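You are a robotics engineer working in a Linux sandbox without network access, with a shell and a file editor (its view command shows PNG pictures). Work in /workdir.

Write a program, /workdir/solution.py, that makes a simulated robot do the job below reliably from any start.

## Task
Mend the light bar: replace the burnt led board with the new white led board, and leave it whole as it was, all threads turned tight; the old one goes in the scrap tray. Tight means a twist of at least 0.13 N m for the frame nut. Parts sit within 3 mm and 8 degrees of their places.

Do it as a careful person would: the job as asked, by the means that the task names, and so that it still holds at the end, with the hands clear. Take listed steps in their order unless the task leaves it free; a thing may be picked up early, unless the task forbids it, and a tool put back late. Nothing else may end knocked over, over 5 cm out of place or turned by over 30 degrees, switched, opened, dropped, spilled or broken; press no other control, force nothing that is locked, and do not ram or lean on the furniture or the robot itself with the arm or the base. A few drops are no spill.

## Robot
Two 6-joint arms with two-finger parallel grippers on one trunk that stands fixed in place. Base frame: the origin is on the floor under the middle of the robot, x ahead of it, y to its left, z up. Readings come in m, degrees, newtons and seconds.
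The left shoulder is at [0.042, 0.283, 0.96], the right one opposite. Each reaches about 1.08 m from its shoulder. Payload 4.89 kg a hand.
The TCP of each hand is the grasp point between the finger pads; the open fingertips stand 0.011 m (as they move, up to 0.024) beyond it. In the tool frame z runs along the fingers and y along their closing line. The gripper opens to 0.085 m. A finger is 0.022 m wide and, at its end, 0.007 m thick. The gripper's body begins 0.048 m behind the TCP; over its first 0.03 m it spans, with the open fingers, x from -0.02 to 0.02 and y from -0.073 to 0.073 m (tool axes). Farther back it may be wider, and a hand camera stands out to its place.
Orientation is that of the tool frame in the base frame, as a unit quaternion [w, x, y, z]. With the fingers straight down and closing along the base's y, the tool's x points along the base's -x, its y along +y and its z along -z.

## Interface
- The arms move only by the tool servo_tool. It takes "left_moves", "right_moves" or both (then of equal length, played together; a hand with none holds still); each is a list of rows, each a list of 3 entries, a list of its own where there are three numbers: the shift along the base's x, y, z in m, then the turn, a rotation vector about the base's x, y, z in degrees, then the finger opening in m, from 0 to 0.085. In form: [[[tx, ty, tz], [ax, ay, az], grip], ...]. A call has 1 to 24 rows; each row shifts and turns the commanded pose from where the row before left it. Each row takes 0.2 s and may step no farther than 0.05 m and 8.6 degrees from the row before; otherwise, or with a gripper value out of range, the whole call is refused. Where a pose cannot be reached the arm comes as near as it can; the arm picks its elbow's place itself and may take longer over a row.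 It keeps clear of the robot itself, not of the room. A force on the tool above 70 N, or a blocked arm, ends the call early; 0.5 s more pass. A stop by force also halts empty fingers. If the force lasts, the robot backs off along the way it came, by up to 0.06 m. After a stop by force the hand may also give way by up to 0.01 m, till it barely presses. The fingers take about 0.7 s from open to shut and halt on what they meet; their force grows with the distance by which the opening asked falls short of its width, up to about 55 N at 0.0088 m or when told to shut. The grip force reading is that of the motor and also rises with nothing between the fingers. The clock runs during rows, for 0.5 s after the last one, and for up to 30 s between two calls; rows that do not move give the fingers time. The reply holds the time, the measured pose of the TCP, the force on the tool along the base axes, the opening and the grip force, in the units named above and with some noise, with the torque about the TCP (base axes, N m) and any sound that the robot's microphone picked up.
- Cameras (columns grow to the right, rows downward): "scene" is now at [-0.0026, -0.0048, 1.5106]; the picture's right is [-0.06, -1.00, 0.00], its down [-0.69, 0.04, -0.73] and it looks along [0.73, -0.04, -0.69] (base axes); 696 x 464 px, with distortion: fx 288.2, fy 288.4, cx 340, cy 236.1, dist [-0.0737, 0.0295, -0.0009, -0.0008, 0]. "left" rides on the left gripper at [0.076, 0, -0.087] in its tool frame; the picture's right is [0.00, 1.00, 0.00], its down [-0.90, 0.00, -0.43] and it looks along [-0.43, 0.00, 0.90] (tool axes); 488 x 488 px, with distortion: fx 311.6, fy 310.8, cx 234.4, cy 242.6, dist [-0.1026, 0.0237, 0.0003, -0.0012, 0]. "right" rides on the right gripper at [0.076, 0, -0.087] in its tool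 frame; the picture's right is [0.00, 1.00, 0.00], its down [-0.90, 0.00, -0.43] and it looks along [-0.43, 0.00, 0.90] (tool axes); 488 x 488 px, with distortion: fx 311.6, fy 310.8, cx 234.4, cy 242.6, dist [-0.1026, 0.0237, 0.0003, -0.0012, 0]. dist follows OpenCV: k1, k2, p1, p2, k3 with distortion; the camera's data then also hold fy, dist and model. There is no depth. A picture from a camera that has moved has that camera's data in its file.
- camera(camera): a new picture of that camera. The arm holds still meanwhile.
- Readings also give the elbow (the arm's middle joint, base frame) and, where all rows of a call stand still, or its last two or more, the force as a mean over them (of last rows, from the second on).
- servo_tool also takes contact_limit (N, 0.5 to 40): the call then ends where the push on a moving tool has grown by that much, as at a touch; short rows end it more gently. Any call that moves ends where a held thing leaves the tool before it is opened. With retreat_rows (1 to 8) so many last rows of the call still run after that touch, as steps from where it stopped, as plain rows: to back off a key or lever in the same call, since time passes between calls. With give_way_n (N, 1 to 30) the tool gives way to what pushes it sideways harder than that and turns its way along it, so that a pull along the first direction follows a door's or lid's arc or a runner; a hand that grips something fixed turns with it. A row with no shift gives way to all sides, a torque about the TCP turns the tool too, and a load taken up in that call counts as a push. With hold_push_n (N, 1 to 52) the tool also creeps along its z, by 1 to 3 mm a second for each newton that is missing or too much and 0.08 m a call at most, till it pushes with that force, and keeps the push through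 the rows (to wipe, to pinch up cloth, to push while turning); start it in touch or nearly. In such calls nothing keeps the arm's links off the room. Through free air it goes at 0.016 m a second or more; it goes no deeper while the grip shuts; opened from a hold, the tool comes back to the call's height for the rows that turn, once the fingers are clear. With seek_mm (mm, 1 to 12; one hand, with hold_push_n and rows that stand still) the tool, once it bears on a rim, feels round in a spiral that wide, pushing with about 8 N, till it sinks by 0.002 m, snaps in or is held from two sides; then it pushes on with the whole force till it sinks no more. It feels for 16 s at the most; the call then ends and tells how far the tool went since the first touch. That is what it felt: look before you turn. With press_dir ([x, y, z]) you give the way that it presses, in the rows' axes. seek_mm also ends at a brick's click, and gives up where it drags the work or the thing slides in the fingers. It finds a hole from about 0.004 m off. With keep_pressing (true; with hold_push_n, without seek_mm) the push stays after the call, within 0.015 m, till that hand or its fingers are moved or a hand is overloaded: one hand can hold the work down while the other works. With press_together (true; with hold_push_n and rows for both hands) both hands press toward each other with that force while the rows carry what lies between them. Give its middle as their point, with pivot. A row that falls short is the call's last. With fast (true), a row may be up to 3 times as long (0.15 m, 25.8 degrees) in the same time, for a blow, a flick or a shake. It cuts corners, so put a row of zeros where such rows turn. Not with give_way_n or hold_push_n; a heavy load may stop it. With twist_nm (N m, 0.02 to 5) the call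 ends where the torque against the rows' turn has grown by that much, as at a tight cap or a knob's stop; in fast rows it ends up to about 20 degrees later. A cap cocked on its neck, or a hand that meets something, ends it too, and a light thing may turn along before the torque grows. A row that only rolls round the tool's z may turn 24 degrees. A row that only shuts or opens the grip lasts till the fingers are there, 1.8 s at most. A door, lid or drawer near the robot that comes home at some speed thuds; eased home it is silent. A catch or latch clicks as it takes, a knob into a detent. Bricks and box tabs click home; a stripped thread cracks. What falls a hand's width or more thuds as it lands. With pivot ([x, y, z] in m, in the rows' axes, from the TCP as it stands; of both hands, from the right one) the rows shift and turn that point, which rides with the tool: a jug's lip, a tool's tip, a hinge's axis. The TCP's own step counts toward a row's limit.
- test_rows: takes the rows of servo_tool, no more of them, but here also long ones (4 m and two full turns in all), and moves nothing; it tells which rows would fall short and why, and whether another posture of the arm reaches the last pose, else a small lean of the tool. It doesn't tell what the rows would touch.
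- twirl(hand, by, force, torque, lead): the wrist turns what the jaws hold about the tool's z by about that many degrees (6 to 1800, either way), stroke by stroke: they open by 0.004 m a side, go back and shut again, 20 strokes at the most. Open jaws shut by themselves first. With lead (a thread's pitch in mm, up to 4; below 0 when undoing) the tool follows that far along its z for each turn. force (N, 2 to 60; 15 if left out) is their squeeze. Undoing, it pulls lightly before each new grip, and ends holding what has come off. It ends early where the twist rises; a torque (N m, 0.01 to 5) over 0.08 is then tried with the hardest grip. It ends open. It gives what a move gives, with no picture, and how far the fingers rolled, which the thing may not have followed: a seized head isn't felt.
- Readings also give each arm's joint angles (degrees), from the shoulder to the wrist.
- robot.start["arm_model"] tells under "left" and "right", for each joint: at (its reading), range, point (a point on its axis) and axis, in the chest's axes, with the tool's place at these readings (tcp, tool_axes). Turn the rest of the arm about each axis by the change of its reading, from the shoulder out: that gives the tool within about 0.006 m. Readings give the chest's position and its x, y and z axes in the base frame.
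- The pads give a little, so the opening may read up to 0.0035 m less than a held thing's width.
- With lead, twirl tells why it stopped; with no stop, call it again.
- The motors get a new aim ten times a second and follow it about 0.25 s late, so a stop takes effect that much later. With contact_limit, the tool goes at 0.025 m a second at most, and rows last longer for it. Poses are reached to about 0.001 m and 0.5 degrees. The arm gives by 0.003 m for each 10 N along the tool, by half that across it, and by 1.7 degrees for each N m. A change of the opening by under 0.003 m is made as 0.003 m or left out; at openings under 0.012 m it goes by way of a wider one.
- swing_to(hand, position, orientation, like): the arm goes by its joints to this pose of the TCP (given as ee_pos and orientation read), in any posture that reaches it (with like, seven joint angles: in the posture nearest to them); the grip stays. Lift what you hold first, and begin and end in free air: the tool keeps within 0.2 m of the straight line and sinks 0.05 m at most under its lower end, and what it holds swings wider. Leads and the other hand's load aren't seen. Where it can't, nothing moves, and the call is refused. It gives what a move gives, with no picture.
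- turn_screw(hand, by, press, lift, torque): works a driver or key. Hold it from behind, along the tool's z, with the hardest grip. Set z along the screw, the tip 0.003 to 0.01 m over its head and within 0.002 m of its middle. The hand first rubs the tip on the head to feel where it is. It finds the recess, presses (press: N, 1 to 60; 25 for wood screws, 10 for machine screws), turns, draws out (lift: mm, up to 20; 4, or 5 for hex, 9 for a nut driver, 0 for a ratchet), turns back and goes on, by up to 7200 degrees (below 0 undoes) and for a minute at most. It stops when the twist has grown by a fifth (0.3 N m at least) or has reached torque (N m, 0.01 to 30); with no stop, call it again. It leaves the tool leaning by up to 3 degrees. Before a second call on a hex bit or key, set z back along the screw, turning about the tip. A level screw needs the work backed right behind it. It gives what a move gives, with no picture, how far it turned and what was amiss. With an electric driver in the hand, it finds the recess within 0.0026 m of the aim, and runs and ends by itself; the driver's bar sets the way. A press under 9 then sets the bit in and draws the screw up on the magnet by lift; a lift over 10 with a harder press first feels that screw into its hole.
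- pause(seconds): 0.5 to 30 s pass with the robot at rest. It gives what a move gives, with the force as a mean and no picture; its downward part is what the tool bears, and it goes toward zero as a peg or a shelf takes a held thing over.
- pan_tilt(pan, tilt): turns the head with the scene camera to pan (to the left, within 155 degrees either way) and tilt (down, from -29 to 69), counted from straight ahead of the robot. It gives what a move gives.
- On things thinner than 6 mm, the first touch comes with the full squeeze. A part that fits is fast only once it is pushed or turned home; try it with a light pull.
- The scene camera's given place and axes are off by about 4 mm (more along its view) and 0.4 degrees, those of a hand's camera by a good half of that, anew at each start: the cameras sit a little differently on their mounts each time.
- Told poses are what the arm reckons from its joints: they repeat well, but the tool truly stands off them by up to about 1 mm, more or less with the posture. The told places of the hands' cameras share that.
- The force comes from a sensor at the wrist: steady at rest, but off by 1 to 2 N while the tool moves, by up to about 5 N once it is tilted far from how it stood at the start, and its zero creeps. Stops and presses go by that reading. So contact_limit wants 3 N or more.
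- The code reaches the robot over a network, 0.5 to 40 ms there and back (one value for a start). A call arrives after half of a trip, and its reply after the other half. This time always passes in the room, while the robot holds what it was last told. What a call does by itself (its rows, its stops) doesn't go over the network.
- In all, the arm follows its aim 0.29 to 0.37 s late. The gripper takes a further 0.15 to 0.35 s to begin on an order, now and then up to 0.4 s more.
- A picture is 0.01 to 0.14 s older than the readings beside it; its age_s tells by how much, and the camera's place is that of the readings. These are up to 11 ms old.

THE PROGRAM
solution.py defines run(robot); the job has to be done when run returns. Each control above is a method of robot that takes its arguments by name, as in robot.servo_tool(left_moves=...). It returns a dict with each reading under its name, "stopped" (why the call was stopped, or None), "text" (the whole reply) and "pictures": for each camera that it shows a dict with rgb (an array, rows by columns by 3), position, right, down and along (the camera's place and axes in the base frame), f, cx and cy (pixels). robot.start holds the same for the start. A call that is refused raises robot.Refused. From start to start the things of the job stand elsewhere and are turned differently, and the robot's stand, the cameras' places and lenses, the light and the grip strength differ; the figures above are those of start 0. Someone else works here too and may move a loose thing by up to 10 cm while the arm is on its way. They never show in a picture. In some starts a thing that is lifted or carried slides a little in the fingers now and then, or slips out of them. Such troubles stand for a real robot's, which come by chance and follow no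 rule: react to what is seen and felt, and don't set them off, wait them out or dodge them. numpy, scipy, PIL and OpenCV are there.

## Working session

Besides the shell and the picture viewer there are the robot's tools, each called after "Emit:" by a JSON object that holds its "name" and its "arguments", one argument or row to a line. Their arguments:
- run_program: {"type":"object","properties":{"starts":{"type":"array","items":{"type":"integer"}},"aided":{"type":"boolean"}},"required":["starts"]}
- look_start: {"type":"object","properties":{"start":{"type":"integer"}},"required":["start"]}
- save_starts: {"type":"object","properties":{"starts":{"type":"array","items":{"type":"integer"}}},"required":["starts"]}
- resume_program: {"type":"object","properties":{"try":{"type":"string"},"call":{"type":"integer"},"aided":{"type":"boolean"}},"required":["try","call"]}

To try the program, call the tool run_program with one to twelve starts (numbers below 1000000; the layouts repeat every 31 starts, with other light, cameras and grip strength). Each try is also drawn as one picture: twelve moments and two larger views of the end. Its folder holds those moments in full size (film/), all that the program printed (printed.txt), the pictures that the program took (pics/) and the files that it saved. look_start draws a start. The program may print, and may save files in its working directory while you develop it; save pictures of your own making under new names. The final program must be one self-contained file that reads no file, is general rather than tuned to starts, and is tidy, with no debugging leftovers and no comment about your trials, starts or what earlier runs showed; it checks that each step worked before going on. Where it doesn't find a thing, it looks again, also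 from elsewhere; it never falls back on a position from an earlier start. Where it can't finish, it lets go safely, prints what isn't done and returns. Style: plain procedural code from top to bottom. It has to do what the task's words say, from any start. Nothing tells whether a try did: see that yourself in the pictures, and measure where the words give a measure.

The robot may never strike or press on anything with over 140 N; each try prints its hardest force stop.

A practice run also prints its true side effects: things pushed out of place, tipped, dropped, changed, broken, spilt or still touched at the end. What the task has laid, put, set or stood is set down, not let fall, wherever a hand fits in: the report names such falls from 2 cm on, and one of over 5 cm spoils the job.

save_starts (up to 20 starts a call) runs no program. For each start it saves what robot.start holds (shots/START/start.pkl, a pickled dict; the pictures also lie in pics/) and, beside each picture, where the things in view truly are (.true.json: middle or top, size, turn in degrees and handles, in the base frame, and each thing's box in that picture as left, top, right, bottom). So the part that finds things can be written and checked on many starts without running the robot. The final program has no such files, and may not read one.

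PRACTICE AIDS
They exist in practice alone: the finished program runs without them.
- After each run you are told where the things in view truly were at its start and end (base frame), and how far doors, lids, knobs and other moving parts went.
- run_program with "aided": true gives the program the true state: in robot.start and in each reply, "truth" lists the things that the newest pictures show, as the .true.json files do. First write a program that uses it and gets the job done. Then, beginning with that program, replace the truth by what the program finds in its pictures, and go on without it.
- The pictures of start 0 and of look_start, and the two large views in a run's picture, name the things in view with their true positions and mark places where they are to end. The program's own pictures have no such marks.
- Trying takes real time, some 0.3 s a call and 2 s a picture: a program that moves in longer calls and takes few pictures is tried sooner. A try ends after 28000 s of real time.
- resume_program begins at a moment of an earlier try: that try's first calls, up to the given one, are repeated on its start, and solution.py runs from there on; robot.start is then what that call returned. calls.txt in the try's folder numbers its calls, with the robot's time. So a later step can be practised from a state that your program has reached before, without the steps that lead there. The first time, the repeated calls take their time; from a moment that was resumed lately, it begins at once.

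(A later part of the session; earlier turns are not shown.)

```bash
cd /workdir && cat build.sh && wc -l src/*.py && cat src/d_arm.py
```

```text
#!/bin/bash
# build.sh [final]: concatenates src/ into solution.py
cd /workdir
if [ "$1" = final ]; then cat src/[a-y]_*.py | grep -v '#D$' > solution.py; else cat src/[a-z]_*.py > solution.py; fi
python3 -m py_compile solution.py && wc -l solution.py
   51 src/a_geom.py
   99 src/b_shapes.py
  214 src/c_view.py
  200 src/d_arm.py
  726 src/e_task.py
   45 src/z_dev.py
 1335 total
# ---------------------------------------------------------------- arms

HANDS = ('left', 'right')
DOWN = turn(y=180)
STATE = {}
ARMS = {}


def reading(hand, name):
    return np.array(STATE['reply'][f'{hand}_{name}'])


def tool(hand):
    pose = shift(*reading(hand, 'ee_pos'))
    pose[:3, :3] = Rotation.from_quat(np.roll(reading(hand, 'orientation'), -1)).as_matrix()
    return pose


def camera_pose(picture):
    pose = shift(*picture['position'])
    pose[:3, :3] = Rotation.from_matrix(np.column_stack([picture[a] for a in ('right', 'down', 'along')])).as_matrix()
    return pose


def begin(robot):
    STATE.update(robot=robot, reply=robot.start, places={}, view=None)
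    for hand, side in zip(HANDS, (1, -1)):
        base = np.add(robot.start['chest position'], robot.start['arm_model'][hand]['point'][0])
        ARMS[hand] = dict(aim=tool(hand), opening=0.085, side=side, base=base, gain=None, mount=None,
                          held=None, parked=False, rest=shift(0.5, 0.45 * side, 1.05) @ DOWN)


def posture(hand, pose):
    """How far the elbow is bent (below 0: out of reach) and the wrist rolled with the tool at this pose, in degrees."""
    wrist = pose[:3, 3] - 0.242 * pose[:3, 2] - ARMS[hand]['base']
    swing = np.arctan2(wrist[1], wrist[0]) + ARMS[hand]['side'] * np.arcsin(0.1336 / np.hypot(*wrist[:2]))
    outward, across = np.array([np.cos(swing), np.sin(swing), 0]), np.array([-np.sin(swing), np.cos(swing), 0])
    link = np.cross(across, pose[:3, 2])
    joint = wrist + 0.1 * link / np.linalg.norm(link)
    bend = ((joint @ outward) ** 2 + joint[2] ** 2 - 0.425 ** 2 - 0.392 ** 2) / (2 * 0.425 * 0.392)
    return (np.degrees(np.arccos(bend)) if bend < 1 else 100 * (1 - bend),
            np.degrees(np.arctan2(link @ pose[:3, 1], link @ pose[:3, 0])))


def elbow(hand, pose):
    """The elbow's bend at this pose; below 0 if the pose is out of reach or too near the wrist's stop."""
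    bend, roll = posture(hand, pose)
    return bend if abs(roll) < 158 else -90.0


def easiest(options):
    """Of the options (hand, tool poses, result), best first, the first that its hand reaches with ease."""
    bends = [min(elbow(hand, pose) for pose in poses) for hand, poses, _ in options]
    hand, _, result = options[np.argmax(np.minimum(bends, 24))]
    if max(bends) < 4:
        raise RuntimeError('it is out of reach')
    return hand, result


def servo(hand, poses, openings=None, **options):
    """Takes the hand through the poses, a row each. Returns why it was stopped, or None."""
    arm = ARMS[hand]
    openings = openings or [arm['opening']] * len(poses)
    for first in range(0, len(poses), 24):
        rows = []
        for pose, opening in zip(poses[first:first + 24], openings[first:first + 24]):
            step = np.round(pose[:3, 3] - arm['aim'][:3, 3], 4)
            spin = np.round(turn_between(arm['aim'], pose), 1)
            arm['aim'][:3] = np.column_stack([turn(*spin)[:3, :3] @ arm['aim'][:3, :3], arm['aim'][:3, 3] + step])
            arm['opening'] = float(opening)
            rows.append([step.tolist(), spin.tolist(), arm['opening']])
        STATE['reply'] = STATE['robot'].servo_tool(**{f'{hand}_moves': rows}, **options)
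        stopped = STATE['reply']['stopped']
        dev_servo(hand, rows, options)  #D
        free, off = np.linalg.norm(reading(hand, 'wrist_force')) < 2.5, gap(tool(hand), arm['aim'])
        if free and (off > 0.005 or np.linalg.norm(turn_between(tool(hand), arm['aim'])) > 4):
            stopped = stopped or 'it fell short'
        if stopped:
            arm['aim'] = tool(hand)
            return stopped
        if free and off > 0.002:
            dev('NOTE rebased', off * 1000)  #D
            arm['aim'][:3, 3] = tool(hand)[:3, 3]
    return None


def line(start, end, step=0.04):
    """Poses from start to end, the last step short so that the arm arrives exactly."""
    spin, length = turn_between(start, end), gap(start, end)
    count = int(max(1, np.ceil(length / step), np.ceil(np.linalg.norm(spin) / 8)))
    parts = np.arange(1, count + 1) / count
    if length / count > 0.005:
        parts = np.append(parts * (1 - 0.003 / length), 1)
    poses = [turn(*spin * part) @ start for part in parts]
    for pose, part in zip(poses, parts):
        pose[:3, 3] = start[:3, 3] + (end[:3, 3] - start[:3, 3]) * part
    return poses


def move(hand, *stations, step=0.04, **options):
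    """Takes the hand from station to station. The wrist unwinds first where the short turn would pass its stop."""
    poses = [ARMS[hand]['aim']]
    for station in stations:
        roll = posture(hand, poses[-1])[1]
        if abs(posture(hand, station)[1] - roll) > 170:
            poses += line(poses[-1], poses[-1] @ turn(z=roll))
        poses += line(poses[-1], station, step)
    return servo(hand, poses[1:], **options)


def set_opening(hand, opening):
    servo(hand, [ARMS[hand]['aim'].copy()], [opening])
    return reading(hand, 'opening')


def raised(pose, height):
    return shift(z=height) @ pose


def at_least(pose, z):
    return raised(pose, max(z - pose[2, 3], 0))


def rise(hand, height):
    return move(hand, raised(ARMS[hand]['aim'], height), step=0.01)


def travel(hand, target, opening=None):
    """Takes the hand up, over and down to the target, with the other hand out of the way."""
    arm = ARMS[hand]
    for other in HANDS:
        if other != hand and target is not arm['rest']:
            park(other)
    arm['parked'] = False
    arm['opening'] = opening or arm['opening']
    clear = STATE.get('mat', WORK_HEIGHT) + 0.085
    stations = [at_least(arm['aim'], clear), at_least(target, clear), target]
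    for _ in range(3):
        stopped = move(hand, *stations)
        if not stopped:
            return
        stations[0] = raised(arm['aim'], 0.02)
    raise RuntimeError(f'the {hand} arm was stopped: {stopped}')


def park(hand):
    if not ARMS[hand]['parked']:
        travel(hand, ARMS[hand]['rest'])
        ARMS[hand]['parked'] = True


def look(hand):
    """A view from the hand's camera."""
    arm = ARMS[hand]
    STATE['reply'] = STATE['robot'].pause(seconds=0.5)
    shot = STATE['robot'].camera(camera=hand)
    dev_shot(hand, shot)  #D
    picture = shot['pictures'][hand]
    view = undistort(picture, camera_pose(picture) if arm['mount'] is None else tool(hand) @ arm['mount'])
    view['frame'] = view['hidden']
    view = hiding(view, gripper(reading(hand, 'opening')), tool(hand))
    STATE['view'] = classify(view, mat_gain(view) if arm['gain'] is None else arm['gain'])
    return view


def look_over(x, y, height=0.22, spin=0):
    """A view down on this place from the hand that gets there most easily, turned inward by spin.

    A hand that holds a part takes the view itself and stays low.
    """
    for hand, arm in ARMS.items():
        if arm['held']:
            pose = shift(x - arm['aim'][0, 3], y - arm['aim'][1, 3]) @ arm['aim']
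            if elbow(hand, pose) > 4:
                move(hand, pose, step=0.02)
            return hiding(look(hand), PARTS[arm['held']]['shape'], tool(hand) @ inverse(arm['grip']))
    hands = sorted(HANDS, key=lambda hand: -y * ARMS[hand]['side'])
    poses = [(hand, shift(x - 0.04, y, STATE.get('mat', WORK_HEIGHT)) @ turn(y=-lean) @ shift(z=height)
              @ turn(z=-spin * ARMS[hand]['side']) @ DOWN) for lean in (0, 8, 16, 24, 32) for hand in hands]
    hand, pose = easiest([(hand, [pose], pose) for hand, pose in poses])
    travel(hand, pose, 0.085)
    return look(hand)


def calibrate(hand):
    """Finds where the camera truly sits on the hand, from the open fingers seen against the mat."""
    arm, bar = ARMS[hand], STATE['bar']
    for along, out in ((0.24, 0.115), (0.17, 0.14), (0.3, 0.14), (0.0, 0.16)):
        place = carry(bar, [along * arm['side'], out, 0.11])
        travel(hand, shift(*place) @ turn(y=8) @ DOWN, 0.085)
        view = look(hand)
        seen, share = fit(dict(view, hidden=view['frame']), pads(reading(hand, 'opening')), tool(hand),
                          (4, 4, 4, 0.01, 0.01, 0.01), (20, 14, 8, 5, 3, 2))
        dev('calibrate', hand, share, dev_diff(seen, tool(hand)), mat_gain(view))  #D
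        if share > 0.75:
            arm.update(mount=inverse(seen) @ view['pose'], gain=mat_gain(view))
            return
    raise RuntimeError(f'the {hand} camera does not show its fingers clearly')
```

```bash
cd /workdir && cat src/e_task.py | head -520
```

```text
# ---------------------------------------------------------------- finding things

WORK_HEIGHT = 0.76

# width: between the pads; open, shut: the openings asked; hold: where the fingertips go on the part;
# across: the turn of the hand against the part; carry: its height over the mat on the way;
# under, whole: the bar without and with it.
NUT_PART = dict(shape=NUT, width=0.0203, open=0.032, shut=0.014, hold=(0, 0, 0.0125), across=0, carry=0.046)
BOARD_PART = dict(width=0.018, open=0.03, shut=0.0125, hold=(0, 0, 0.0045), across=-90, carry=0.049,
                  seat=BOARD_SEAT, under=EMPTY_BAR)
PARTS = {
    'left nut': dict(NUT_PART, seat=NUT_SEATS[0]),
    'right nut': dict(NUT_PART, seat=NUT_SEATS[1]),
    'frame': dict(shape=FRAME, width=0.056, open=0.072, shut=0.051, hold=(0.012, 0, 0.0025), across=180,
                  carry=0.055, seat=FRAME_SEAT, under=BAR_WITH_DIFFUSER, whole=BAR_WITH_FRAME),
    'diffuser': dict(shape=DIFFUSER, width=0.038, open=0.056, shut=0.033, hold=(0.012, 0, 0.006), across=180,
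                     carry=0.049, seat=DIFFUSER_SEAT, under=BAR_WITH_NEW, whole=BAR_WITH_DIFFUSER),
    'burnt board': dict(BOARD_PART, shape=OLD_BOARD),
    'white board': dict(BOARD_PART, shape=NEW_BOARD, whole=BAR_WITH_NEW),
    'wedged board': dict(BOARD_PART, shape=NEW_BOARD, width=0.04, open=0.054, shut=0.034, carry=0.062),
    'tray': dict(shape=TRAY),
}
NUTS = ('left nut', 'right nut')

APRON = [(MAT, box((-130, 130), (-50, 120), [0]))]
LEAFLET = [(UNSURE, np.vstack([box((-215, 215), [-62], [0]), box((-215, 215), [-215], [260])]))]
AROUND_POCKET = ring(UNSURE, (140, 70), (71, 23.5), [20])
WIDE = (16, 12, 8, 5, 3, 2)

# The middle of a nut and of its head, and how a nut may rest: upright, on its side or on its head.
MIDDLE, HEAD = shift(z=0.0125), shift(z=0.0165)
NUT_RESTS = [turn(z=angle) @ turn(y=slant) for slant, step in ((0, 360), (71, 20), (90, 20), (155, 45), (180, 360))
             for angle in range(0, 360, step)]


def level(pose, angle=None):
    return shift(*pose[:3, 3]) @ turn(z=heading(pose) if angle is None else angle)


def seat(name):
    return STATE['bar'] @ PARTS[name]['seat']


def bar_in(view, region):
    """The whole bar's pose in a hand's view, or None."""
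    for guess in candidates(view, WHOLE_BAR[len(JIG):], WORK_HEIGHT, region, range(74, 107, 8)):
        pose, share = fit(view, WHOLE_BAR, guess, (8, 8, 15, 0.1, 0.1, 5), WIDE)
        dev('bar', share, pose)  #D
        if share > 0.55:
            return level(pose)
    return None


def find_bar():
    """Spots the bar from the head, or failing that sweeps the table, and finds it from a hand."""
    picture = STATE['robot'].camera(camera='scene')['pictures']['scene']
    view = undistort(picture, camera_pose(picture))
    table = [(UNSURE, box((600, 1050), (-450, 600), [1000 * WORK_HEIGHT]))]
    classify(view, mat_gain(dict(view, hidden=paint(view, table, np.eye(4)) < 0)))
    spotted = candidates(view, APRON + WHOLE_BAR[len(JIG):], WORK_HEIGHT, (0.55, 1.1, -0.4, 0.5), (82, 90, 98))
    sweep = [(x, y) for x in (0.8, 0.65, 0.95) for y in (0.1, -0.15, 0.35)]
    for x, y in [pose[:2, 3] for pose in spotted] + sweep:
        pose = bar_in(look_over(x - 0.04, y), (x - 0.2, x + 0.12, y - 0.25, y + 0.25))
        if pose is not None:
            STATE.update(bar=pose, mat=pose[2, 3])
            return
    raise RuntimeError('the light bar was not found')


def measure_bar(view, shape, height_spread=0.7):
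    """Follows the bar as it shifts in its holder. Tells whether it looks like the shape."""
    guess = raised(STATE['bar'], STATE['mat'] - STATE['bar'][2, 3])
    for spread, reaches in ((1.5, (6, 4, 3, 2)), (6, WIDE)):
        pose, share = fit(view, shape, guess, (spread, spread, height_spread, 0.1, 0.1, spread / 2), reaches)
        dev('measure bar', share, agreement(view, shape, pose), dev_truth('bar', pose))  #D
        if share > 0.55 or (share > 0.35 and agreement(view, shape, pose) > 0.85):
            STATE['bar'] = level(pose)
            return True
    return False


def lowest(name, pose):
    return min(carry(pose, points)[:, 2].min() for _, points in PARTS[name]['shape'])


def resting_nuts(view, guess):
    """Poses in which a nut near the guess may rest on the mat or the frame, best match of the red patch first."""
    shown = ~view['hidden'] & (paint(view, [(RED, disc(0, 0, (-12, 12), 24))], level(guess @ MIDDLE)) >= 0)
    red = view['likely'][RED] * shown
    if red.sum() < 50:
        return []
    row, column = ndimage.center_of_mass(red)
    eye, ray = view['pose'][:3, 3], view['pose'][:3, :3] @ [*((column, row) - view['middle']), view['f']]
    scored = []
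    for ground in (STATE['mat'], STATE['mat'] + 0.033):
        for rest in NUT_RESTS:
            pose = rest @ inverse(MIDDLE)
            pose = shift(*eye + ray * (ground - lowest(NUTS[0], pose) - eye[2]) / ray[2]) @ pose
            area = (paint(view, NUT, pose) >= 0) & shown
            scored.append((red[area].sum() / (area.sum() + red[~area].sum()), pose))
    return [pose for _, pose in sorted(scored, key=lambda each: -each[0])]


def fit_nut(view, guess):
    """The pose of a nut that rests in any way near the guess, and the share of its edges seen."""
    def fitted(pose):
        slant = 10 if 20 < tilt(pose) < 170 else 0.1
        return fit(view, NUT, pose, (3, 3, 2, slant, slant, 0.1), WIDE)

    fits = [fitted(level(guess) if tilt(guess) < 20 else guess)]
    if fits[0][1] < 0.88:
        rests = resting_nuts(view, guess)
        fits += [fitted(pose) for pose in rests[:6] + [pose for pose in rests if tilt(pose) < 1]]
    dev('   nut fits', np.array([share for _, share in fits]))  #D
    pose, share = max(fits, key=lambda found: found[1] + 0.04 * (tilt(found[0]) < 20) + 0.02 * (found is fits[0]))
    return pose @ turn(z=heading(inverse(pose) @ guess)), share


def sight(view, name, guess, spread=None):
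    """The part's pose in the view, near the guess, or None. It is level unless a tilt fits clearly better."""
    shape = PARTS[name]['shape']
    if 'board' in name and gap(guess, seat(name)) < 0.012:
        view = hiding(view, AROUND_POCKET, STATE['bar'])
    if spread:
        pose, share = fit(view, shape, guess, spread, WIDE)
    elif name in NUTS:
        pose, share = fit_nut(view, guess)
    else:
        pose, share = fit(view, shape, guess, (6, 6, 6, 8, 5, 5), WIDE)
        flat, flat_share = fit(view, shape, level(pose), (3, 3, 3, 0.1, 0.1, 2), WIDE[2:])
        if flat_share > share - 0.06:
            pose, share = level(flat), flat_share
    match, shown = agreement(view, shape, pose), shown_share(view, shape, pose)
    dev('sight', name, share, match, shown, dev_truth(name, pose))  #D
    enough = 0.65 if name in NUTS and not spread else 0.5
    return pose if share > enough and match > 0.5 and shown > 0.3 else None


def led_guesses(view):
    """Poses of the white board, at any slant, that put its four outer LEDs on those in the view."""
    patches, count = ndimage.label((view['likely'][YELLOW] > 0.4) & ~view['hidden'])
    numbers, grown = np.arange(1, count + 1), ndimage.grey_dilation(patches, size=7)
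    around = np.where(ndimage.binary_dilation(patches), 0, grown)
    on_white = ndimage.sum_labels(view['likely'][WHITE] - 0.3, around, numbers) > 0
    leds = np.array(ndimage.center_of_mass(patches > 0, patches, numbers[on_white])).reshape(-1, 2)[:, ::-1]
    if len(leds) < 14:
        return []
    spread = np.linalg.svd(leds - leds.mean(axis=0), full_matrices=False)[0]
    signs = np.array([(1, 1), (1, -1), (-1, -1), (-1, 1)])
    corners = (leds[np.argmax(spread @ signs.T, axis=0)] - view['middle']) / view['f']
    model = np.column_stack([signs * (0.048, 0.012), np.zeros(4)])
    _, spins, places, _ = cv2.solvePnPGeneric(model, corners, np.eye(3), None, flags=cv2.SOLVEPNP_IPPE)
    poses = [shift(*place.ravel()) @ turn(*np.degrees(spin.ravel())) for spin, place in zip(spins, places)]
    return [view['pose'] @ pose @ turn(180 * (pose[:3, 2] @ pose[:3, 3] > 0)) @ shift(z=-0.0026)
            for pose in poses if np.isfinite(pose).all()]


def spot(view, name):
    """The part's pose anywhere in the view, on the mat or else on the bar, or None."""
    x, y = STATE['bar'][:2, 3]
    view = hiding(view, LEAFLET, STATE['bar'])
    for other in NUTS:
        if other != name:
            view = hiding(view, [(UNSURE, disc(0, 0, (0, 23), 13))], STATE['places'][other])
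    shape, headings = PARTS[name]['shape'], [0] if name in NUTS else range(0, 180, 8)
    guesses = (candidates(view, shape, STATE['mat'], (x - 0.24, x + 0.2, y - 0.55, y + 0.55), headings)
               + candidates(view, shape, STATE['mat'] + 0.03, (x - 0.06, x + 0.06, y - 0.14, y + 0.14), headings))
    for guess in (led_guesses(view) if shape is NEW_BOARD else []) + guesses:
        pose = sight(view, name, guess)
        if pose is not None:
            return pose
    return None


def search(name):
    """Looks for the part in the last view, along the mat and at last from behind, nearest its last place first."""
    dev('search', name)  #D
    last = STATE['places'].get(name, STATE['bar'] @ shift(-0.25))
    pose = spot(STATE['view'], name)
    for out, alongs, height, spin in ((0.05, (-0.25, 0, 0.25), 0.22, 0), (-0.01, (-0.38, -0.12, 0.12, 0.38), 0.22, 0),
                                      (-0.05, (-0.17, 0, 0.17), 0.17, 135)):
        for place in sorted((STATE['bar'] @ shift(along, out) for along in alongs), key=lambda at: gap(at, last)):
            if pose is None:
                pose = spot(look_over(*place[:2, 3], height, spin), name)
    if pose is None:
        raise RuntimeError(f'the {name} was not found')
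    STATE['places'][name] = pose
    return pose


def locate(name, guess):
    """Notes where the part is: near the guess in the last view, or wherever a search finds it."""
    seen = sight(STATE['view'], name, guess)
    STATE['places'][name] = search(name) if seen is None else seen
    return STATE['places'][name]


def free_place(name, near):
    """A bare place on the mat where the part can be laid down."""
    if name in NUTS:
        length, width = 56, 44
        offers = [(along, out) for along in np.arange(-0.129, 0.3, 0.043) for out in (0.078, 0.112)]
    else:
        length, width = 210, 84
        offers = [(0.24, 0)] + [(along, 0.095) for along in (0.24, 0.12, 0, -0.12, -0.24)] + [(-0.24, 0)]
    room = [(MAT, box((-length / 2, length / 2), (-width / 2, width / 2), (0, 4)))]
    places = sorted((STATE['bar'] @ shift(along, out) for along, out in offers), key=lambda place: gap(place, near))
    view, covered = STATE['view'], []
    for place in places:
        if shown_share(view, room, place) < 0.85:
            view = look_over(*place[:2, 3])
        inside = (paint(view, room, place) >= 0) & ~view['hidden']
        other = ndimage.binary_opening(view['likely'][MAT] < 0.2, iterations=2)
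        covered.append(length * width * ((other & inside).sum() + 1) / (inside.sum() + 1))
        dev('free', name, place, covered[-1])  #D
        if covered[-1] < 80:
            break
    if min(covered) > 0.08 * length * width:
        raise RuntimeError(f'there is no room to lay the {name} down')
    return places[np.argmin(covered)]


# ---------------------------------------------------------------- handling parts

def pinch(width, lean):
    """The tool's pose that has its fingertips just round the origin, leaning about its closing line."""
    return turn(y=-lean) @ DOWN @ shift(z=0.004 - tip_length(width))


def grasp(name, lean):
    """The tool's pose in the part's frame."""
    part = PARTS[name]
    return (shift(*part['hold']) @ shift(z=0.004 + 0.008 * abs(np.sin(np.radians(lean))))
            @ turn(z=part['across']) @ pinch(part['width'], lean))


def facing(hand, pose, more=0):
    """The upright pose at this place whose x points away from the hand's shoulder, turned by some more."""
    away = pose[:3, 3] - ARMS[hand]['base']
    return level(pose, np.degrees(np.arctan2(away[1], away[0])) + more)


def choose_grasp(name, pose, goal):
    """The hand and grasp that serve at the part's pose and at its goal, and that pose, turned to suit."""
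    options = []
    for hand in HANDS:
        if name in NUTS:
            ends = [facing(hand, place, more) for place in (pose, goal) for more in (-45, 45)]
            choices = [(lean, facing(hand, pose), ends) for lean in (0, 4, 7, 10, 13, 16)]
        else:
            choices = [(lean, pose @ turn(z=flip), [pose @ turn(z=flip), goal])
                       for lean in range(-25, 26, 5) for flip in (0, 180)]
        for lean, turned, places in choices:
            grip = grasp(name, lean)
            poses = [raised(place @ grip, height) for place in places for height in (0, 0.045)]
            slant = max(180 - tilt(each) for each in poses)
            cost = slant + np.linalg.norm(turn_between(poses[0], poses[-1])) / 20 + 3 * ARMS[hand]['parked']
            options.append((cost, (hand, poses, (grip, turned))))
    hand, (grip, turned) = easiest([option for _, option in sorted(options, key=lambda option: option[0])])
    dev('grasp', name, hand, 180 - tilt(grip), elbow(hand, turned @ grip), elbow(hand, goal @ grip))  #D
    return hand, grip, turned


def holding(hand):
    name = ARMS[hand]['held']
    return name is not None and -0.002 < reading(hand, 'opening') - PARTS[name]['width'] < 0.006


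def in_hand(hand):
    """The pose of the part that the hand holds."""
    return tool(hand) @ inverse(ARMS[hand]['grip'])


def over(name, pose):
    """The pose at carrying height above this one."""
    return raised(pose, STATE['mat'] + PARTS[name]['carry'] - lowest(name, pose))


def felt(hand, name):
    """The upright part of the force or torque on the resting hand, as a mean of some readings."""
    values = []
    for _ in range(3):
        STATE['reply'] = STATE['robot'].pause(seconds=0.5)
        values.append(reading(hand, name)[2])
    return np.mean(values)


def backed(pose, distance):
    """The tool's pose drawn upward, square to its closing line."""
    up = (0, 0, 1) - pose[2, 1] * pose[:3, 1]
    return shift(*distance * up / np.linalg.norm(up)) @ pose


def approach(hand, name, pose, grip):
    """Looks at the part from close above and brings the open fingers round it. Tells whether they are there."""
    travel(hand, backed(pose @ grip, 0.045), PARTS[name]['open'])
    look(hand)
    seen = locate(name, pose)
    if gap(seen, pose) > 0.008 or np.linalg.norm(turn_between(seen, pose)) > 8 or gap(tool(hand), seen @ grip) > 0.06:
        return False
    ARMS[hand]['grip'] = grip
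    move(hand, backed(seen @ grip, 0.03))
    if not move(hand, seen @ grip, step=0.004, contact_limit=5):
        return True
    nearly = gap(tool(hand), seen @ grip) < 0.003
    move(hand, backed(ARMS[hand]['aim'], 0.0015 if nearly else 0.03), step=0.01)
    ARMS[hand]['grip'] = inverse(seen) @ ARMS[hand]['aim']
    return nearly


def reach_for(name, goal, survey=None):
    """Brings an open hand round the part, and returns the hand.

    With survey, the same hand first measures the bar, which has that shape, from above the goal.
    """
    places, surveyed = STATE['places'], None
    if name not in places:
        search(name)
    for _ in range(8):
        if name in NUTS:
            stand_up(name)
        hand, grip, pose = choose_grasp(name, places[name], goal)
        if survey and surveyed != hand:
            travel(hand, raised(goal @ grip, 0.035), PARTS[name]['open'])
            if not measure_bar(look(hand), survey):
                raise RuntimeError(f'the bar is not ready for the {name}')
            surveyed = hand
        if approach(hand, name, pose, grip):
            return hand
    raise RuntimeError(f'the fingers could not be brought round the {name}')


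def check_grip(hand):
    """Sees how the part sits in the fingers. Returns how far its corners have slid, or None if it isn't seen."""
    arm = ARMS[hand]
    name, believed = arm['held'], in_hand(hand)
    closing = np.abs(arm['grip'][:3, 1])
    spread = np.concatenate([3.5 - 3.2 * closing, 0.3 + 5 * closing])
    seen = sight(look(hand), name, believed, tuple(spread))
    if seen is None or not holding(hand):
        return None
    dev('   slid', dev_diff(seen, believed))  #D
    arm['grip'] = inverse(seen) @ tool(hand)
    STATE['view'] = hiding(STATE['view'], PARTS[name]['shape'], seen)
    corners = PARTS[name]['shape'][0][1]
    return np.linalg.norm(carry(seen, corners) - carry(believed, corners), axis=1).max()


def lift(hand, name):
    """Shuts the fingers on the part and raises it to carrying height. Tells whether it is held there."""
    arm = ARMS[hand]
    arm['held'] = name
    set_opening(hand, PARTS[name]['shut'])
    for _ in range(3):
        if not holding(hand):
            break
        height = over(name, in_hand(hand))[2, 3] - in_hand(hand)[2, 3]
        if move(hand, raised(arm['aim'], max(height, 0.003)), step=0.004, contact_limit=8):
            break
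        slid = check_grip(hand)
        if slid is None:
            break
        if slid < 0.003:
            return True
    if holding(hand):
        lower(hand, STATE['places'][name])
    release(hand)
    return False


def release(hand):
    """Opens the fingers, draws the hand up and sees where the part is."""
    arm = ARMS[hand]
    name, pose = arm['held'], in_hand(hand)
    if not holding(hand):
        dev('LOST', name)  #D
        pose = raised(pose, STATE['mat'] - lowest(name, pose))
    STATE['places'][name] = pose
    set_opening(hand, PARTS[name]['open'])
    arm['held'] = None
    rise(hand, 0.045)
    look(hand)
    return locate(name, pose)


def bring(hand, place):
    """Carries the held part until it hangs over the place. Tells whether it is seen to be there."""
    arm = ARMS[hand]
    pose = over(arm['held'], place)
    for _ in range(4):
        start = arm['aim'].copy()
        stopped = move(hand, pose @ arm['grip'], step=0.02, contact_limit=6)
        if not holding(hand):
            return False
        if stopped:
            dev('NOTE carry stopped')  #D
            pose = raised(pose, 0.008)
            move(hand, raised(line(arm['aim'], start, 0.008)[0], 0.008))
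        slid = check_grip(hand)
        if slid is None:
            return False
        if slid < 0.003 and not stopped:
            return True
    return False


def lower(hand, pose, slow=0.012):
    """Lowers the held part, the last stretch slowly, until it bears. Returns how far it then is above the pose."""
    target = pose @ ARMS[hand]['grip']
    move(hand, raised(target, ARMS[hand]['aim'][2, 3] - target[2, 3]))
    stopped = move(hand, raised(target, min(slow, ARMS[hand]['aim'][2, 3] - target[2, 3])), step=0.005, contact_limit=3.5)
    for _ in range(1 if stopped else 2):
        if holding(hand):
            move(hand, raised(target, -0.003), step=0.002, contact_limit=3.5)
        height = tool(hand)[2, 3] - target[2, 3]
        if height < 0.003:
            break
    dev('lowered', height * 1000, dev_diff(tool(hand), target))  #D
    return height


def lay_down(hand, place):
    """Sets the held part down at the place, or at another if that is taken. Tells whether it lies there."""
    name = ARMS[hand]['held']
    for _ in range(3):
        bring(hand, place)
        if not holding(hand) or lower(hand, place) < 0.008 or not holding(hand):
            break
        move(hand, over(name, place) @ ARMS[hand]['grip'], step=0.01)
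        place = shift(*free_place(name, place)[:2, 3] - place[:2, 3]) @ place
    seen = release(hand)
    return gap(seen, place) < 0.01 and abs(tilt(seen) - tilt(place)) < 25


def beside_bar(nut):
    """Where the fingers have room round a nut that lies close by the bar, closing along its side; else None."""
    x, y, z = (inverse(STATE['bar']) @ nut @ MIDDLE)[:3, 3]
    if z > 0.025 or abs(x) > 0.14 or abs(y) > 0.062:
        return None
    if abs(x) - 0.107 > abs(y) - 0.035:
        return STATE['bar'] @ shift(np.sign(x) * max(abs(x), 0.12), y, z) @ turn(z=90 + 90 * np.sign(x))
    return STATE['bar'] @ shift(x, np.sign(y) * max(abs(y), 0.041 if abs(x) < 0.055 else 0.048), z) @ turn(z=-90)


def stand_up(name):
    """Sees to it that the nut stands free on its foot: takes a dropped one to a clear place and tips it up there."""
    width, ground = NUT_PART['width'], None
    for attempt in range(12):
        nut = STATE['places'][name]
        if tilt(nut) < 30 and beside_bar(nut) is None:
            return
        dev('NOTE stand up', name, tilt(nut), beside_bar(nut) is not None)  #D
        if ground is None:
            ground = free_place('frame', STATE['bar'] @ shift(0.24, 0.1))
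        lying = 30 < tilt(nut) < 150
        foot_side = np.degrees(np.arctan2(-nut[1, 2], -nut[0, 2])) if lying else 60
        if gap(nut, ground) < 0.04 and abs(foot_side - 60) < 25:
            hand, lean = 'left', tilt(nut) - 60 if lying else 30
            start = shift(*(nut @ HEAD)[:2, 3], STATE['mat'] + 0.011) @ turn(z=foot_side) @ pinch(width, lean)
            end = level(ground, 130) @ pinch(width, -60)
        else:
            middle = beside_bar(nut)
            if middle is None:
                middle = level(nut @ MIDDLE, (foot_side + 90 * (attempt // 2 % 2) + 90) % 180 - 90)
            pairs = [(middle @ pinch(width, lean), level(ground, heading(middle) + spin) @ pinch(width, lean))
                     for spin in (60 - foot_side, 0) for lean in (0, 10, -10, 20, -20)]
            hand, (start, end) = easiest([(each, pair, pair) for pair in pairs for each in HANDS])
        grip = inverse(nut) @ start
        goal = end @ inverse(grip)
        if approach(hand, name, nut, grip) and lift(hand, name):
            lay_down(hand, raised(goal, STATE['mat'] - lowest(name, goal)))
    raise RuntimeError(f'the {name} could not be stood up')


# ---------------------------------------------------------------- the steps of the job

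def make_ready(name):
    """Finds the new board. If it stands aslant, takes its raised end by the edges and lays it flat."""
    places, wedged = STATE['places'], 'wedged board'
    places[wedged] = search(name)
    for _ in range(6):
        board = places[name] = places[wedged] @ turn(z=180 * (places[wedged][2, 0] < 0))
        if tilt(board) < 35:
            return
        place, options = free_place(name, board), []
        for lean in (50, 55, 60, 65):
            for hand in HANDS:
                grip = shift(0.054, 0, -0.001) @ pinch(PARTS[wedged]['width'], -lean)
                goal = level(place, 105 * ARMS[hand]['side'])
                options.append((hand, [board @ grip, raised(board @ grip, 0.06), goal @ grip], (grip, goal)))
        hand, (grip, goal) = easiest(options)
        dev('NOTE lay flat', hand, board, posture(hand, board @ grip), posture(hand, goal @ grip))  #D
        travel(hand, raised(backed(board @ grip, 0.045), 0.06), PARTS[wedged]['open'])
        if approach(hand, wedged, board, grip) and lift(hand, wedged):
            lay_down(hand, goal)
    raise RuntimeError(f'the {name} could not be laid flat')


def lay_aside(name):
    """Takes the part off the bar, or from wherever it has got to, and lays it on the mat."""
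    STATE['places'].setdefault(name, seat(name))
    for _ in range(6):
        place = free_place(name, seat(name) if name in NUTS else STATE['bar'] @ shift(0.3, 0.1))
        hand = reach_for(name, place)
        if lift(hand, name) and lay_down(hand, facing(hand, place) if name in NUTS else place):
            return
    raise RuntimeError(f'the {name} could not be laid aside')


def tray_floor():
    tray = STATE['places']['tray']
    return shift(*tray[:2, 3], STATE['mat'] + 0.004) @ turn(z=heading(tray) % 180)


def scrap(name):
    """Takes the part out of the bar and lays it in the tray."""
    places = STATE['places']
    places.setdefault(name, seat(name))
    search('tray')
    for _ in range(6):
```

```bash
cd /workdir && sed -n 520,730p src/e_task.py; cat src/z_dev.py; cat src/a_geom.py
```

```text
    for _ in range(6):
        hand = reach_for(name, tray_floor())
        if not lift(hand, name):
            continue
        for _ in range(4):
            expected = places['tray']
            if bring(hand, tray_floor()) and gap(locate('tray', expected), expected) < 0.008:
                if lower(hand, tray_floor()) < 0.006:
                    break
            if not holding(hand):
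                break
        else:
            lay_down(hand, free_place(name, tray_floor()))
            continue
        part = release(hand)
        locate('tray', places['tray'])
        if gap(part, tray_floor()) < 0.02 and tilt(part) < 8:
            return
    raise RuntimeError(f'the {name} could not be put in the tray')


def seated(name):
    """Whether the part lies on its seat in the bar."""
    off = inverse(seat(name)) @ STATE['places'][name]
    ends = carry(off, [(-0.07, 0, 0), (0.07, 0, 0)])
    dev('   seated?', name, ends[:, 1:].ravel() * 1000, off[0, 3] * 1000, tilt(off))  #D
    return np.abs(ends[:, 1:]).max() < 0.0035 and abs(off[0, 3]) < 0.003


def put_on(name):
    """Takes the part up and seats it on the pins or studs of the bar."""
    part = PARTS[name]
    for _ in range(6):
        hand = reach_for(name, seat(name), part['under'])
        if not lift(hand, name):
            continue
        home = False
        for x, y in ((0, 0), (0, 0), (0, 1), (0, -1), (1, 0), (-1, 0)):
            goal = seat(name) @ shift(x / 1000, y / 1000)
            home = bring(hand, goal) and lower(hand, goal, 0.02) < 0.004
            if home or not holding(hand):
                break
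            move(hand, over(name, goal) @ ARMS[hand]['grip'], step=0.005)
        if holding(hand) and not home:
            lay_down(hand, free_place(name, STATE['places'][name]))
            continue
        release(hand)
        if measure_bar(STATE['view'], part['whole']) and seated(name):
            return
        if gap(STATE['places'][name], seat(name)) < 0.06:
            lay_aside(name)
    raise RuntimeError(f'the {name} could not be seated')


def swing(hand, nut, start, end):
    """Poses that take the hand round the nut's axis, from one angle to another."""
    angles = np.linspace(start, end, int(abs(end - start) / 8.3) + 2)
    return [facing(hand, nut, angle) @ ARMS[hand]['grip'] for angle in angles]


def stroke(hand, nut, start, end, shut, **options):
    """Opens, swings round the nut's axis to the start angle, grips and turns to the end angle."""
    arm = ARMS[hand]
    now = heading(inverse(facing(hand, nut)) @ arm['aim'] @ inverse(arm['grip']))
    back, forth = [arm['aim'].copy()] + swing(hand, nut, now, start)[1:], swing(hand, nut, start, end)
    return servo(hand, back + forth, [0.029] * len(back) + [shut] * len(forth), **options)


def comes_off(hand):
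    """Tries the nut with a light pull."""
    start, idle = ARMS[hand]['aim'].copy(), felt(hand, 'wrist_force')
    for height in (0.0035, 0.0065):
        move(hand, raised(start, height))
        pull = idle - felt(hand, 'wrist_force')
        dev('pull', pull)  #D
        if pull > 1.8:
            move(hand, start)
            return False
    return True


def unscrew(name):
    """Runs the nut off its stud and stands it on the mat."""
    place = free_place(name, seat(name))
    hand = reach_for(name, place)
    nut = STATE['places'][name]
    for count in range(1, 50):
        stroke(hand, raised(nut, min(0.0002 * count, 0.004)), -45, 45, 0.0 if count < 3 else 0.015)
        if count >= 25 and count % 5 == 0 and comes_off(hand):
            break
    else:
        raise RuntimeError(f'the {name} does not come off')
    STATE['places'][name] = raised(nut, 0.004)
    if not (lift(hand, name) and lay_down(hand, facing(hand, place))):
        lay_aside(name)


def start_nut(name):
    """Sets the nut on its stud and gives it a first quarter turn. Returns the hand, which still holds it."""
    for _ in range(6):
        hand = reach_for(name, seat(name))
        if not lift(hand, name):
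            continue
        if bring(hand, facing(hand, seat(name))) and measure_bar(STATE['view'], BAR_WITH_FRAME):
            nut = raised(seat(name), 0.004)
            if lower(hand, facing(hand, nut, 45), 0.004) < 0.004 and holding(hand):
                servo(hand, swing(hand, shift(*nut[:2, 3], in_hand(hand)[2, 3] - 0.0005), 45, -45)[1:])
                return hand
        if holding(hand):
            lay_down(hand, facing(hand, free_place(name, seat(name))))
        else:
            release(hand)
    raise RuntimeError(f'the {name} could not be set on its stud')


def tighten(hand, nut):
    """Turns the nut in small steps with the hardest grip. Returns the greatest twist that it took."""
    greatest = 0
    for _ in range(3):
        set_opening(hand, 0.029)
        idle = felt(hand, 'wrist_torque')
        stroke(hand, nut, 45, 45, 0.0)
        twists = [0]
        for angle in range(41, -46, -4):
            servo(hand, [facing(hand, nut, angle) @ ARMS[hand]['grip']])
            twists.append(reading(hand, 'wrist_torque')[2] - idle)
            greatest = max(greatest, np.mean(twists[-2:]))
            if greatest > 0.22:
                break
        dev('twists', idle, np.array(twists))  #D
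        if greatest > 0.18:
            break
    return greatest


def screw_on(name):
    """Starts the nut on its stud, runs it down and tightens it."""
    for _ in range(4):
        hand = start_nut(name)
        nut, twist = shift(*seat(name)[:2, 3], in_hand(hand)[2, 3]), 0
        for count in range(1, 32):
            stopped = stroke(hand, raised(nut, -min(0.0002 * count, 0.004)), 45, -45, 0.015, twist_nm=0.08)
            if not holding(hand) or (stopped and count < 16):
                break
            if stopped:
                twist = tighten(hand, raised(nut, -0.004))
                break
        dev('strokes', count, twist)  #D
        off = inverse(seat(name)) @ release(hand)
        dev('   nut off seat', off[:3, 3] * 1000)  #D
        if twist > 0.17 and np.linalg.norm(off[:3, 3]) < 0.003:
            return
        if np.linalg.norm(off[:3, 3]) < 0.008:
            unscrew(name)
    raise RuntimeError(f'the {name} could not be tightened')


def prepare():
    """Finds the bar and fits the hands' cameras."""
    for hand in HANDS:
        park(hand)
    find_bar()
    for hand in reversed(HANDS):
        calibrate(hand)
    if not measure_bar(look_over(*STATE['bar'][:2, 3], 0.12), WHOLE_BAR, 5):
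        raise RuntimeError('the light bar could not be measured')
    STATE['mat'] = STATE['bar'][2, 3]
    STATE['places'].update({name: seat(name) for name in NUTS})


def let_go():
    """Sets down whatever is still held and takes both hands clear."""
    for hand, arm in ARMS.items():
        if holding(hand):
            move(hand, raised(arm['aim'], STATE['mat'] - 0.003 - lowest(arm['held'], in_hand(hand))),
                 step=0.003, contact_limit=3.5)
        set_opening(hand, min(reading(hand, 'opening') + 0.012, 0.085))
        arm['held'] = None
    for hand in sorted(HANDS, key=lambda hand: tool(hand)[2, 3]):
        park(hand)


STEPS = [(make_ready, 'white board'), (unscrew, 'left nut'), (unscrew, 'right nut'), (lay_aside, 'frame'),
         (lay_aside, 'diffuser'), (scrap, 'burnt board'), (put_on, 'white board'), (put_on, 'diffuser'),
         (put_on, 'frame'), (screw_on, 'left nut'), (screw_on, 'right nut')]


def run(robot):
    begin(robot)
    steps = list(STEPS)
    try:
        prepare()
        while steps:
            step, name = steps[0]
            dev('=====', step.__name__, name)  #D
            step(name)
            steps.pop(0)
        print('The light bar is mended.')
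    except (RuntimeError, robot.Refused) as problem:
        print(f'Stopped because {problem}.')
        print('Not done:', ', '.join(f"{step.__name__.replace('_', ' ')} {name}" for step, name in steps))
    try:
        let_go()
    except (RuntimeError, robot.Refused) as problem:
        print(f'The hands are not clear, because {problem}.')




import pickle
DEV = dict(log=[], truth={}, n=0)
def _f(a):
    if isinstance(a, np.ndarray) and a.shape == (4, 4): return f"[{a[0,3]:.4f} {a[1,3]:.4f} {a[2,3]:.4f} h{heading(a):.1f} t{tilt(a):.1f}]"
    if isinstance(a, np.ndarray): return '[' + ' '.join(f'{x:.2f}' for x in a.ravel()) + ']'
    if isinstance(a, (float, np.floating)): return f'{a:.2f}'
    return str(a)
def dev(*a):
    DEV['log'].append(f"#{DEV['n']} {STATE['reply'].get('time_s')} " + ' '.join(_f(x) for x in a))
def dev_diff(T, T0):
    D = inverse(T0) @ T
    return np.r_[D[:3, 3] * 1000, Rotation.from_matrix(D[:3, :3]).as_rotvec(degrees=True)]
def dev_servo(hand, rows, options):
    r = STATE['reply']; e = (tool(hand)[:3, 3] - ARMS[hand]['aim'][:3, 3]) * 1000
    snd = [l for l in r['text'].split('\n') if 'sound' in l.lower() or 'heard' in l.lower() or 'microph' in l.lower()]
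    dev('      .', hand[0], len(rows), options or '', tool(hand)[:3, 3] * 1000, 'e', e if not r['stopped'] else '', 'op', r[hand + '_opening'] * 1000, 'F', reading(hand, 'wrist_force'), 'Tz', r[hand + '_wrist_torque'][2], 'el', r[hand + '_joint angles'][3], ('STOP ' + r['stopped'][:110]) if r['stopped'] else '', snd or '')
def dev_shot(hand, shot):
    DEV['truth'] = shot.get('truth') or []
    DEV.setdefault('shots', {})[DEV['n']] = dict(hand=hand, tool=tool(hand), opening=float(reading(hand, 'opening')), mount=ARMS[hand]['mount'], gain=ARMS[hand]['gain'], truth=DEV['truth'], bar=STATE.get('bar'), held=ARMS[hand]['held'], grip=ARMS[hand].get('grip'), places=dict(STATE['places']))
def dev_truth(name, pose):
    key = {'bar': 'housing', 'left nut': 'nut', 'right nut': 'nut', 'tray': 'scrap tray', 'burnt board': 'burnt', 'white board': 'white led', 'frame': 'clamp frame'}.get(name, name)
    best = None
    for t in DEV['truth'] or []:
        if key in t['name'] and 'centre' in t:
            h = {'nut': .021, 'housing': .038, 'scrap tray': .026, 'clamp frame': .01, 'diffuser': .022}.get(key, .013)
            e = (carry(pose, [0, 0, h / 2]) - t['centre']) * 1000
            if best is None or np.linalg.norm(e) < best[0]: best = (np.linalg.norm(e), f"err {_f(e)} dyaw {(heading(pose)-t['yaw']+90)%180-90:.1f} tilt {t['tilt']}")
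    return _f(pose) + ' ' + (best[1] if best else '')
class Counter:
    def __init__(s, r): s.r = r; s.start = r.start; s.Refused = r.Refused
    def __getattr__(s, k):
        f = getattr(s.r, k)
        def g(**kw):
            DEV['n'] += 1
            return f(**kw)
        return g
_run = run
def run(robot):
    import traceback
    try: _run(Counter(robot))
    except Exception: print(traceback.format_exc()[-600:])
    open('log.txt', 'w').write('\n'.join(DEV['log']) + '\n')
    pickle.dump(DEV.get('shots'), open('shots.pkl', 'wb'))
import cv2
import numpy as np
from scipy import ndimage
from scipy.spatial.transform import Rotation

# ---------------------------------------------------------------- poses (4 x 4 matrices)

def shift(x=0.0, y=0.0, z=0.0):
    pose = np.eye(4)
    pose[:3, 3] = x, y, z
    return pose


def turn(x=0.0, y=0.0, z=0.0):
    """The pose that turns by a rotation vector given in degrees."""
    pose = np.eye(4)
    pose[:3, :3] = Rotation.from_rotvec([x, y, z], degrees=True).as_matrix()
    return pose


def inverse(pose):
    return np.linalg.inv(pose)


def carry(pose, points):
    return np.asarray(points) @ pose[:3, :3].T + pose[:3, 3]


def turn_between(a, b):
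    """The rotation vector in degrees, in base axes, that turns pose a into pose b."""
    return Rotation.from_matrix(b[:3, :3] @ a[:3, :3].T).as_rotvec(degrees=True)


def heading(pose):
    return np.degrees(np.arctan2(pose[1, 0], pose[0, 0]))


def tilt(pose):
    return np.degrees(np.arccos(np.clip(pose[2, 2], -1, 1)))


def gap(a, b):
    return np.linalg.norm(a[:3, 3] - b[:3, 3])


def tip_length(opening):
    """How far the fingertips stand beyond the TCP."""
    return np.interp(opening, [0.02, 0.03, 0.04, 0.056, 0.07, 0.085],
                     [0.0244, 0.0239, 0.0228, 0.0200, 0.0165, 0.011])
```

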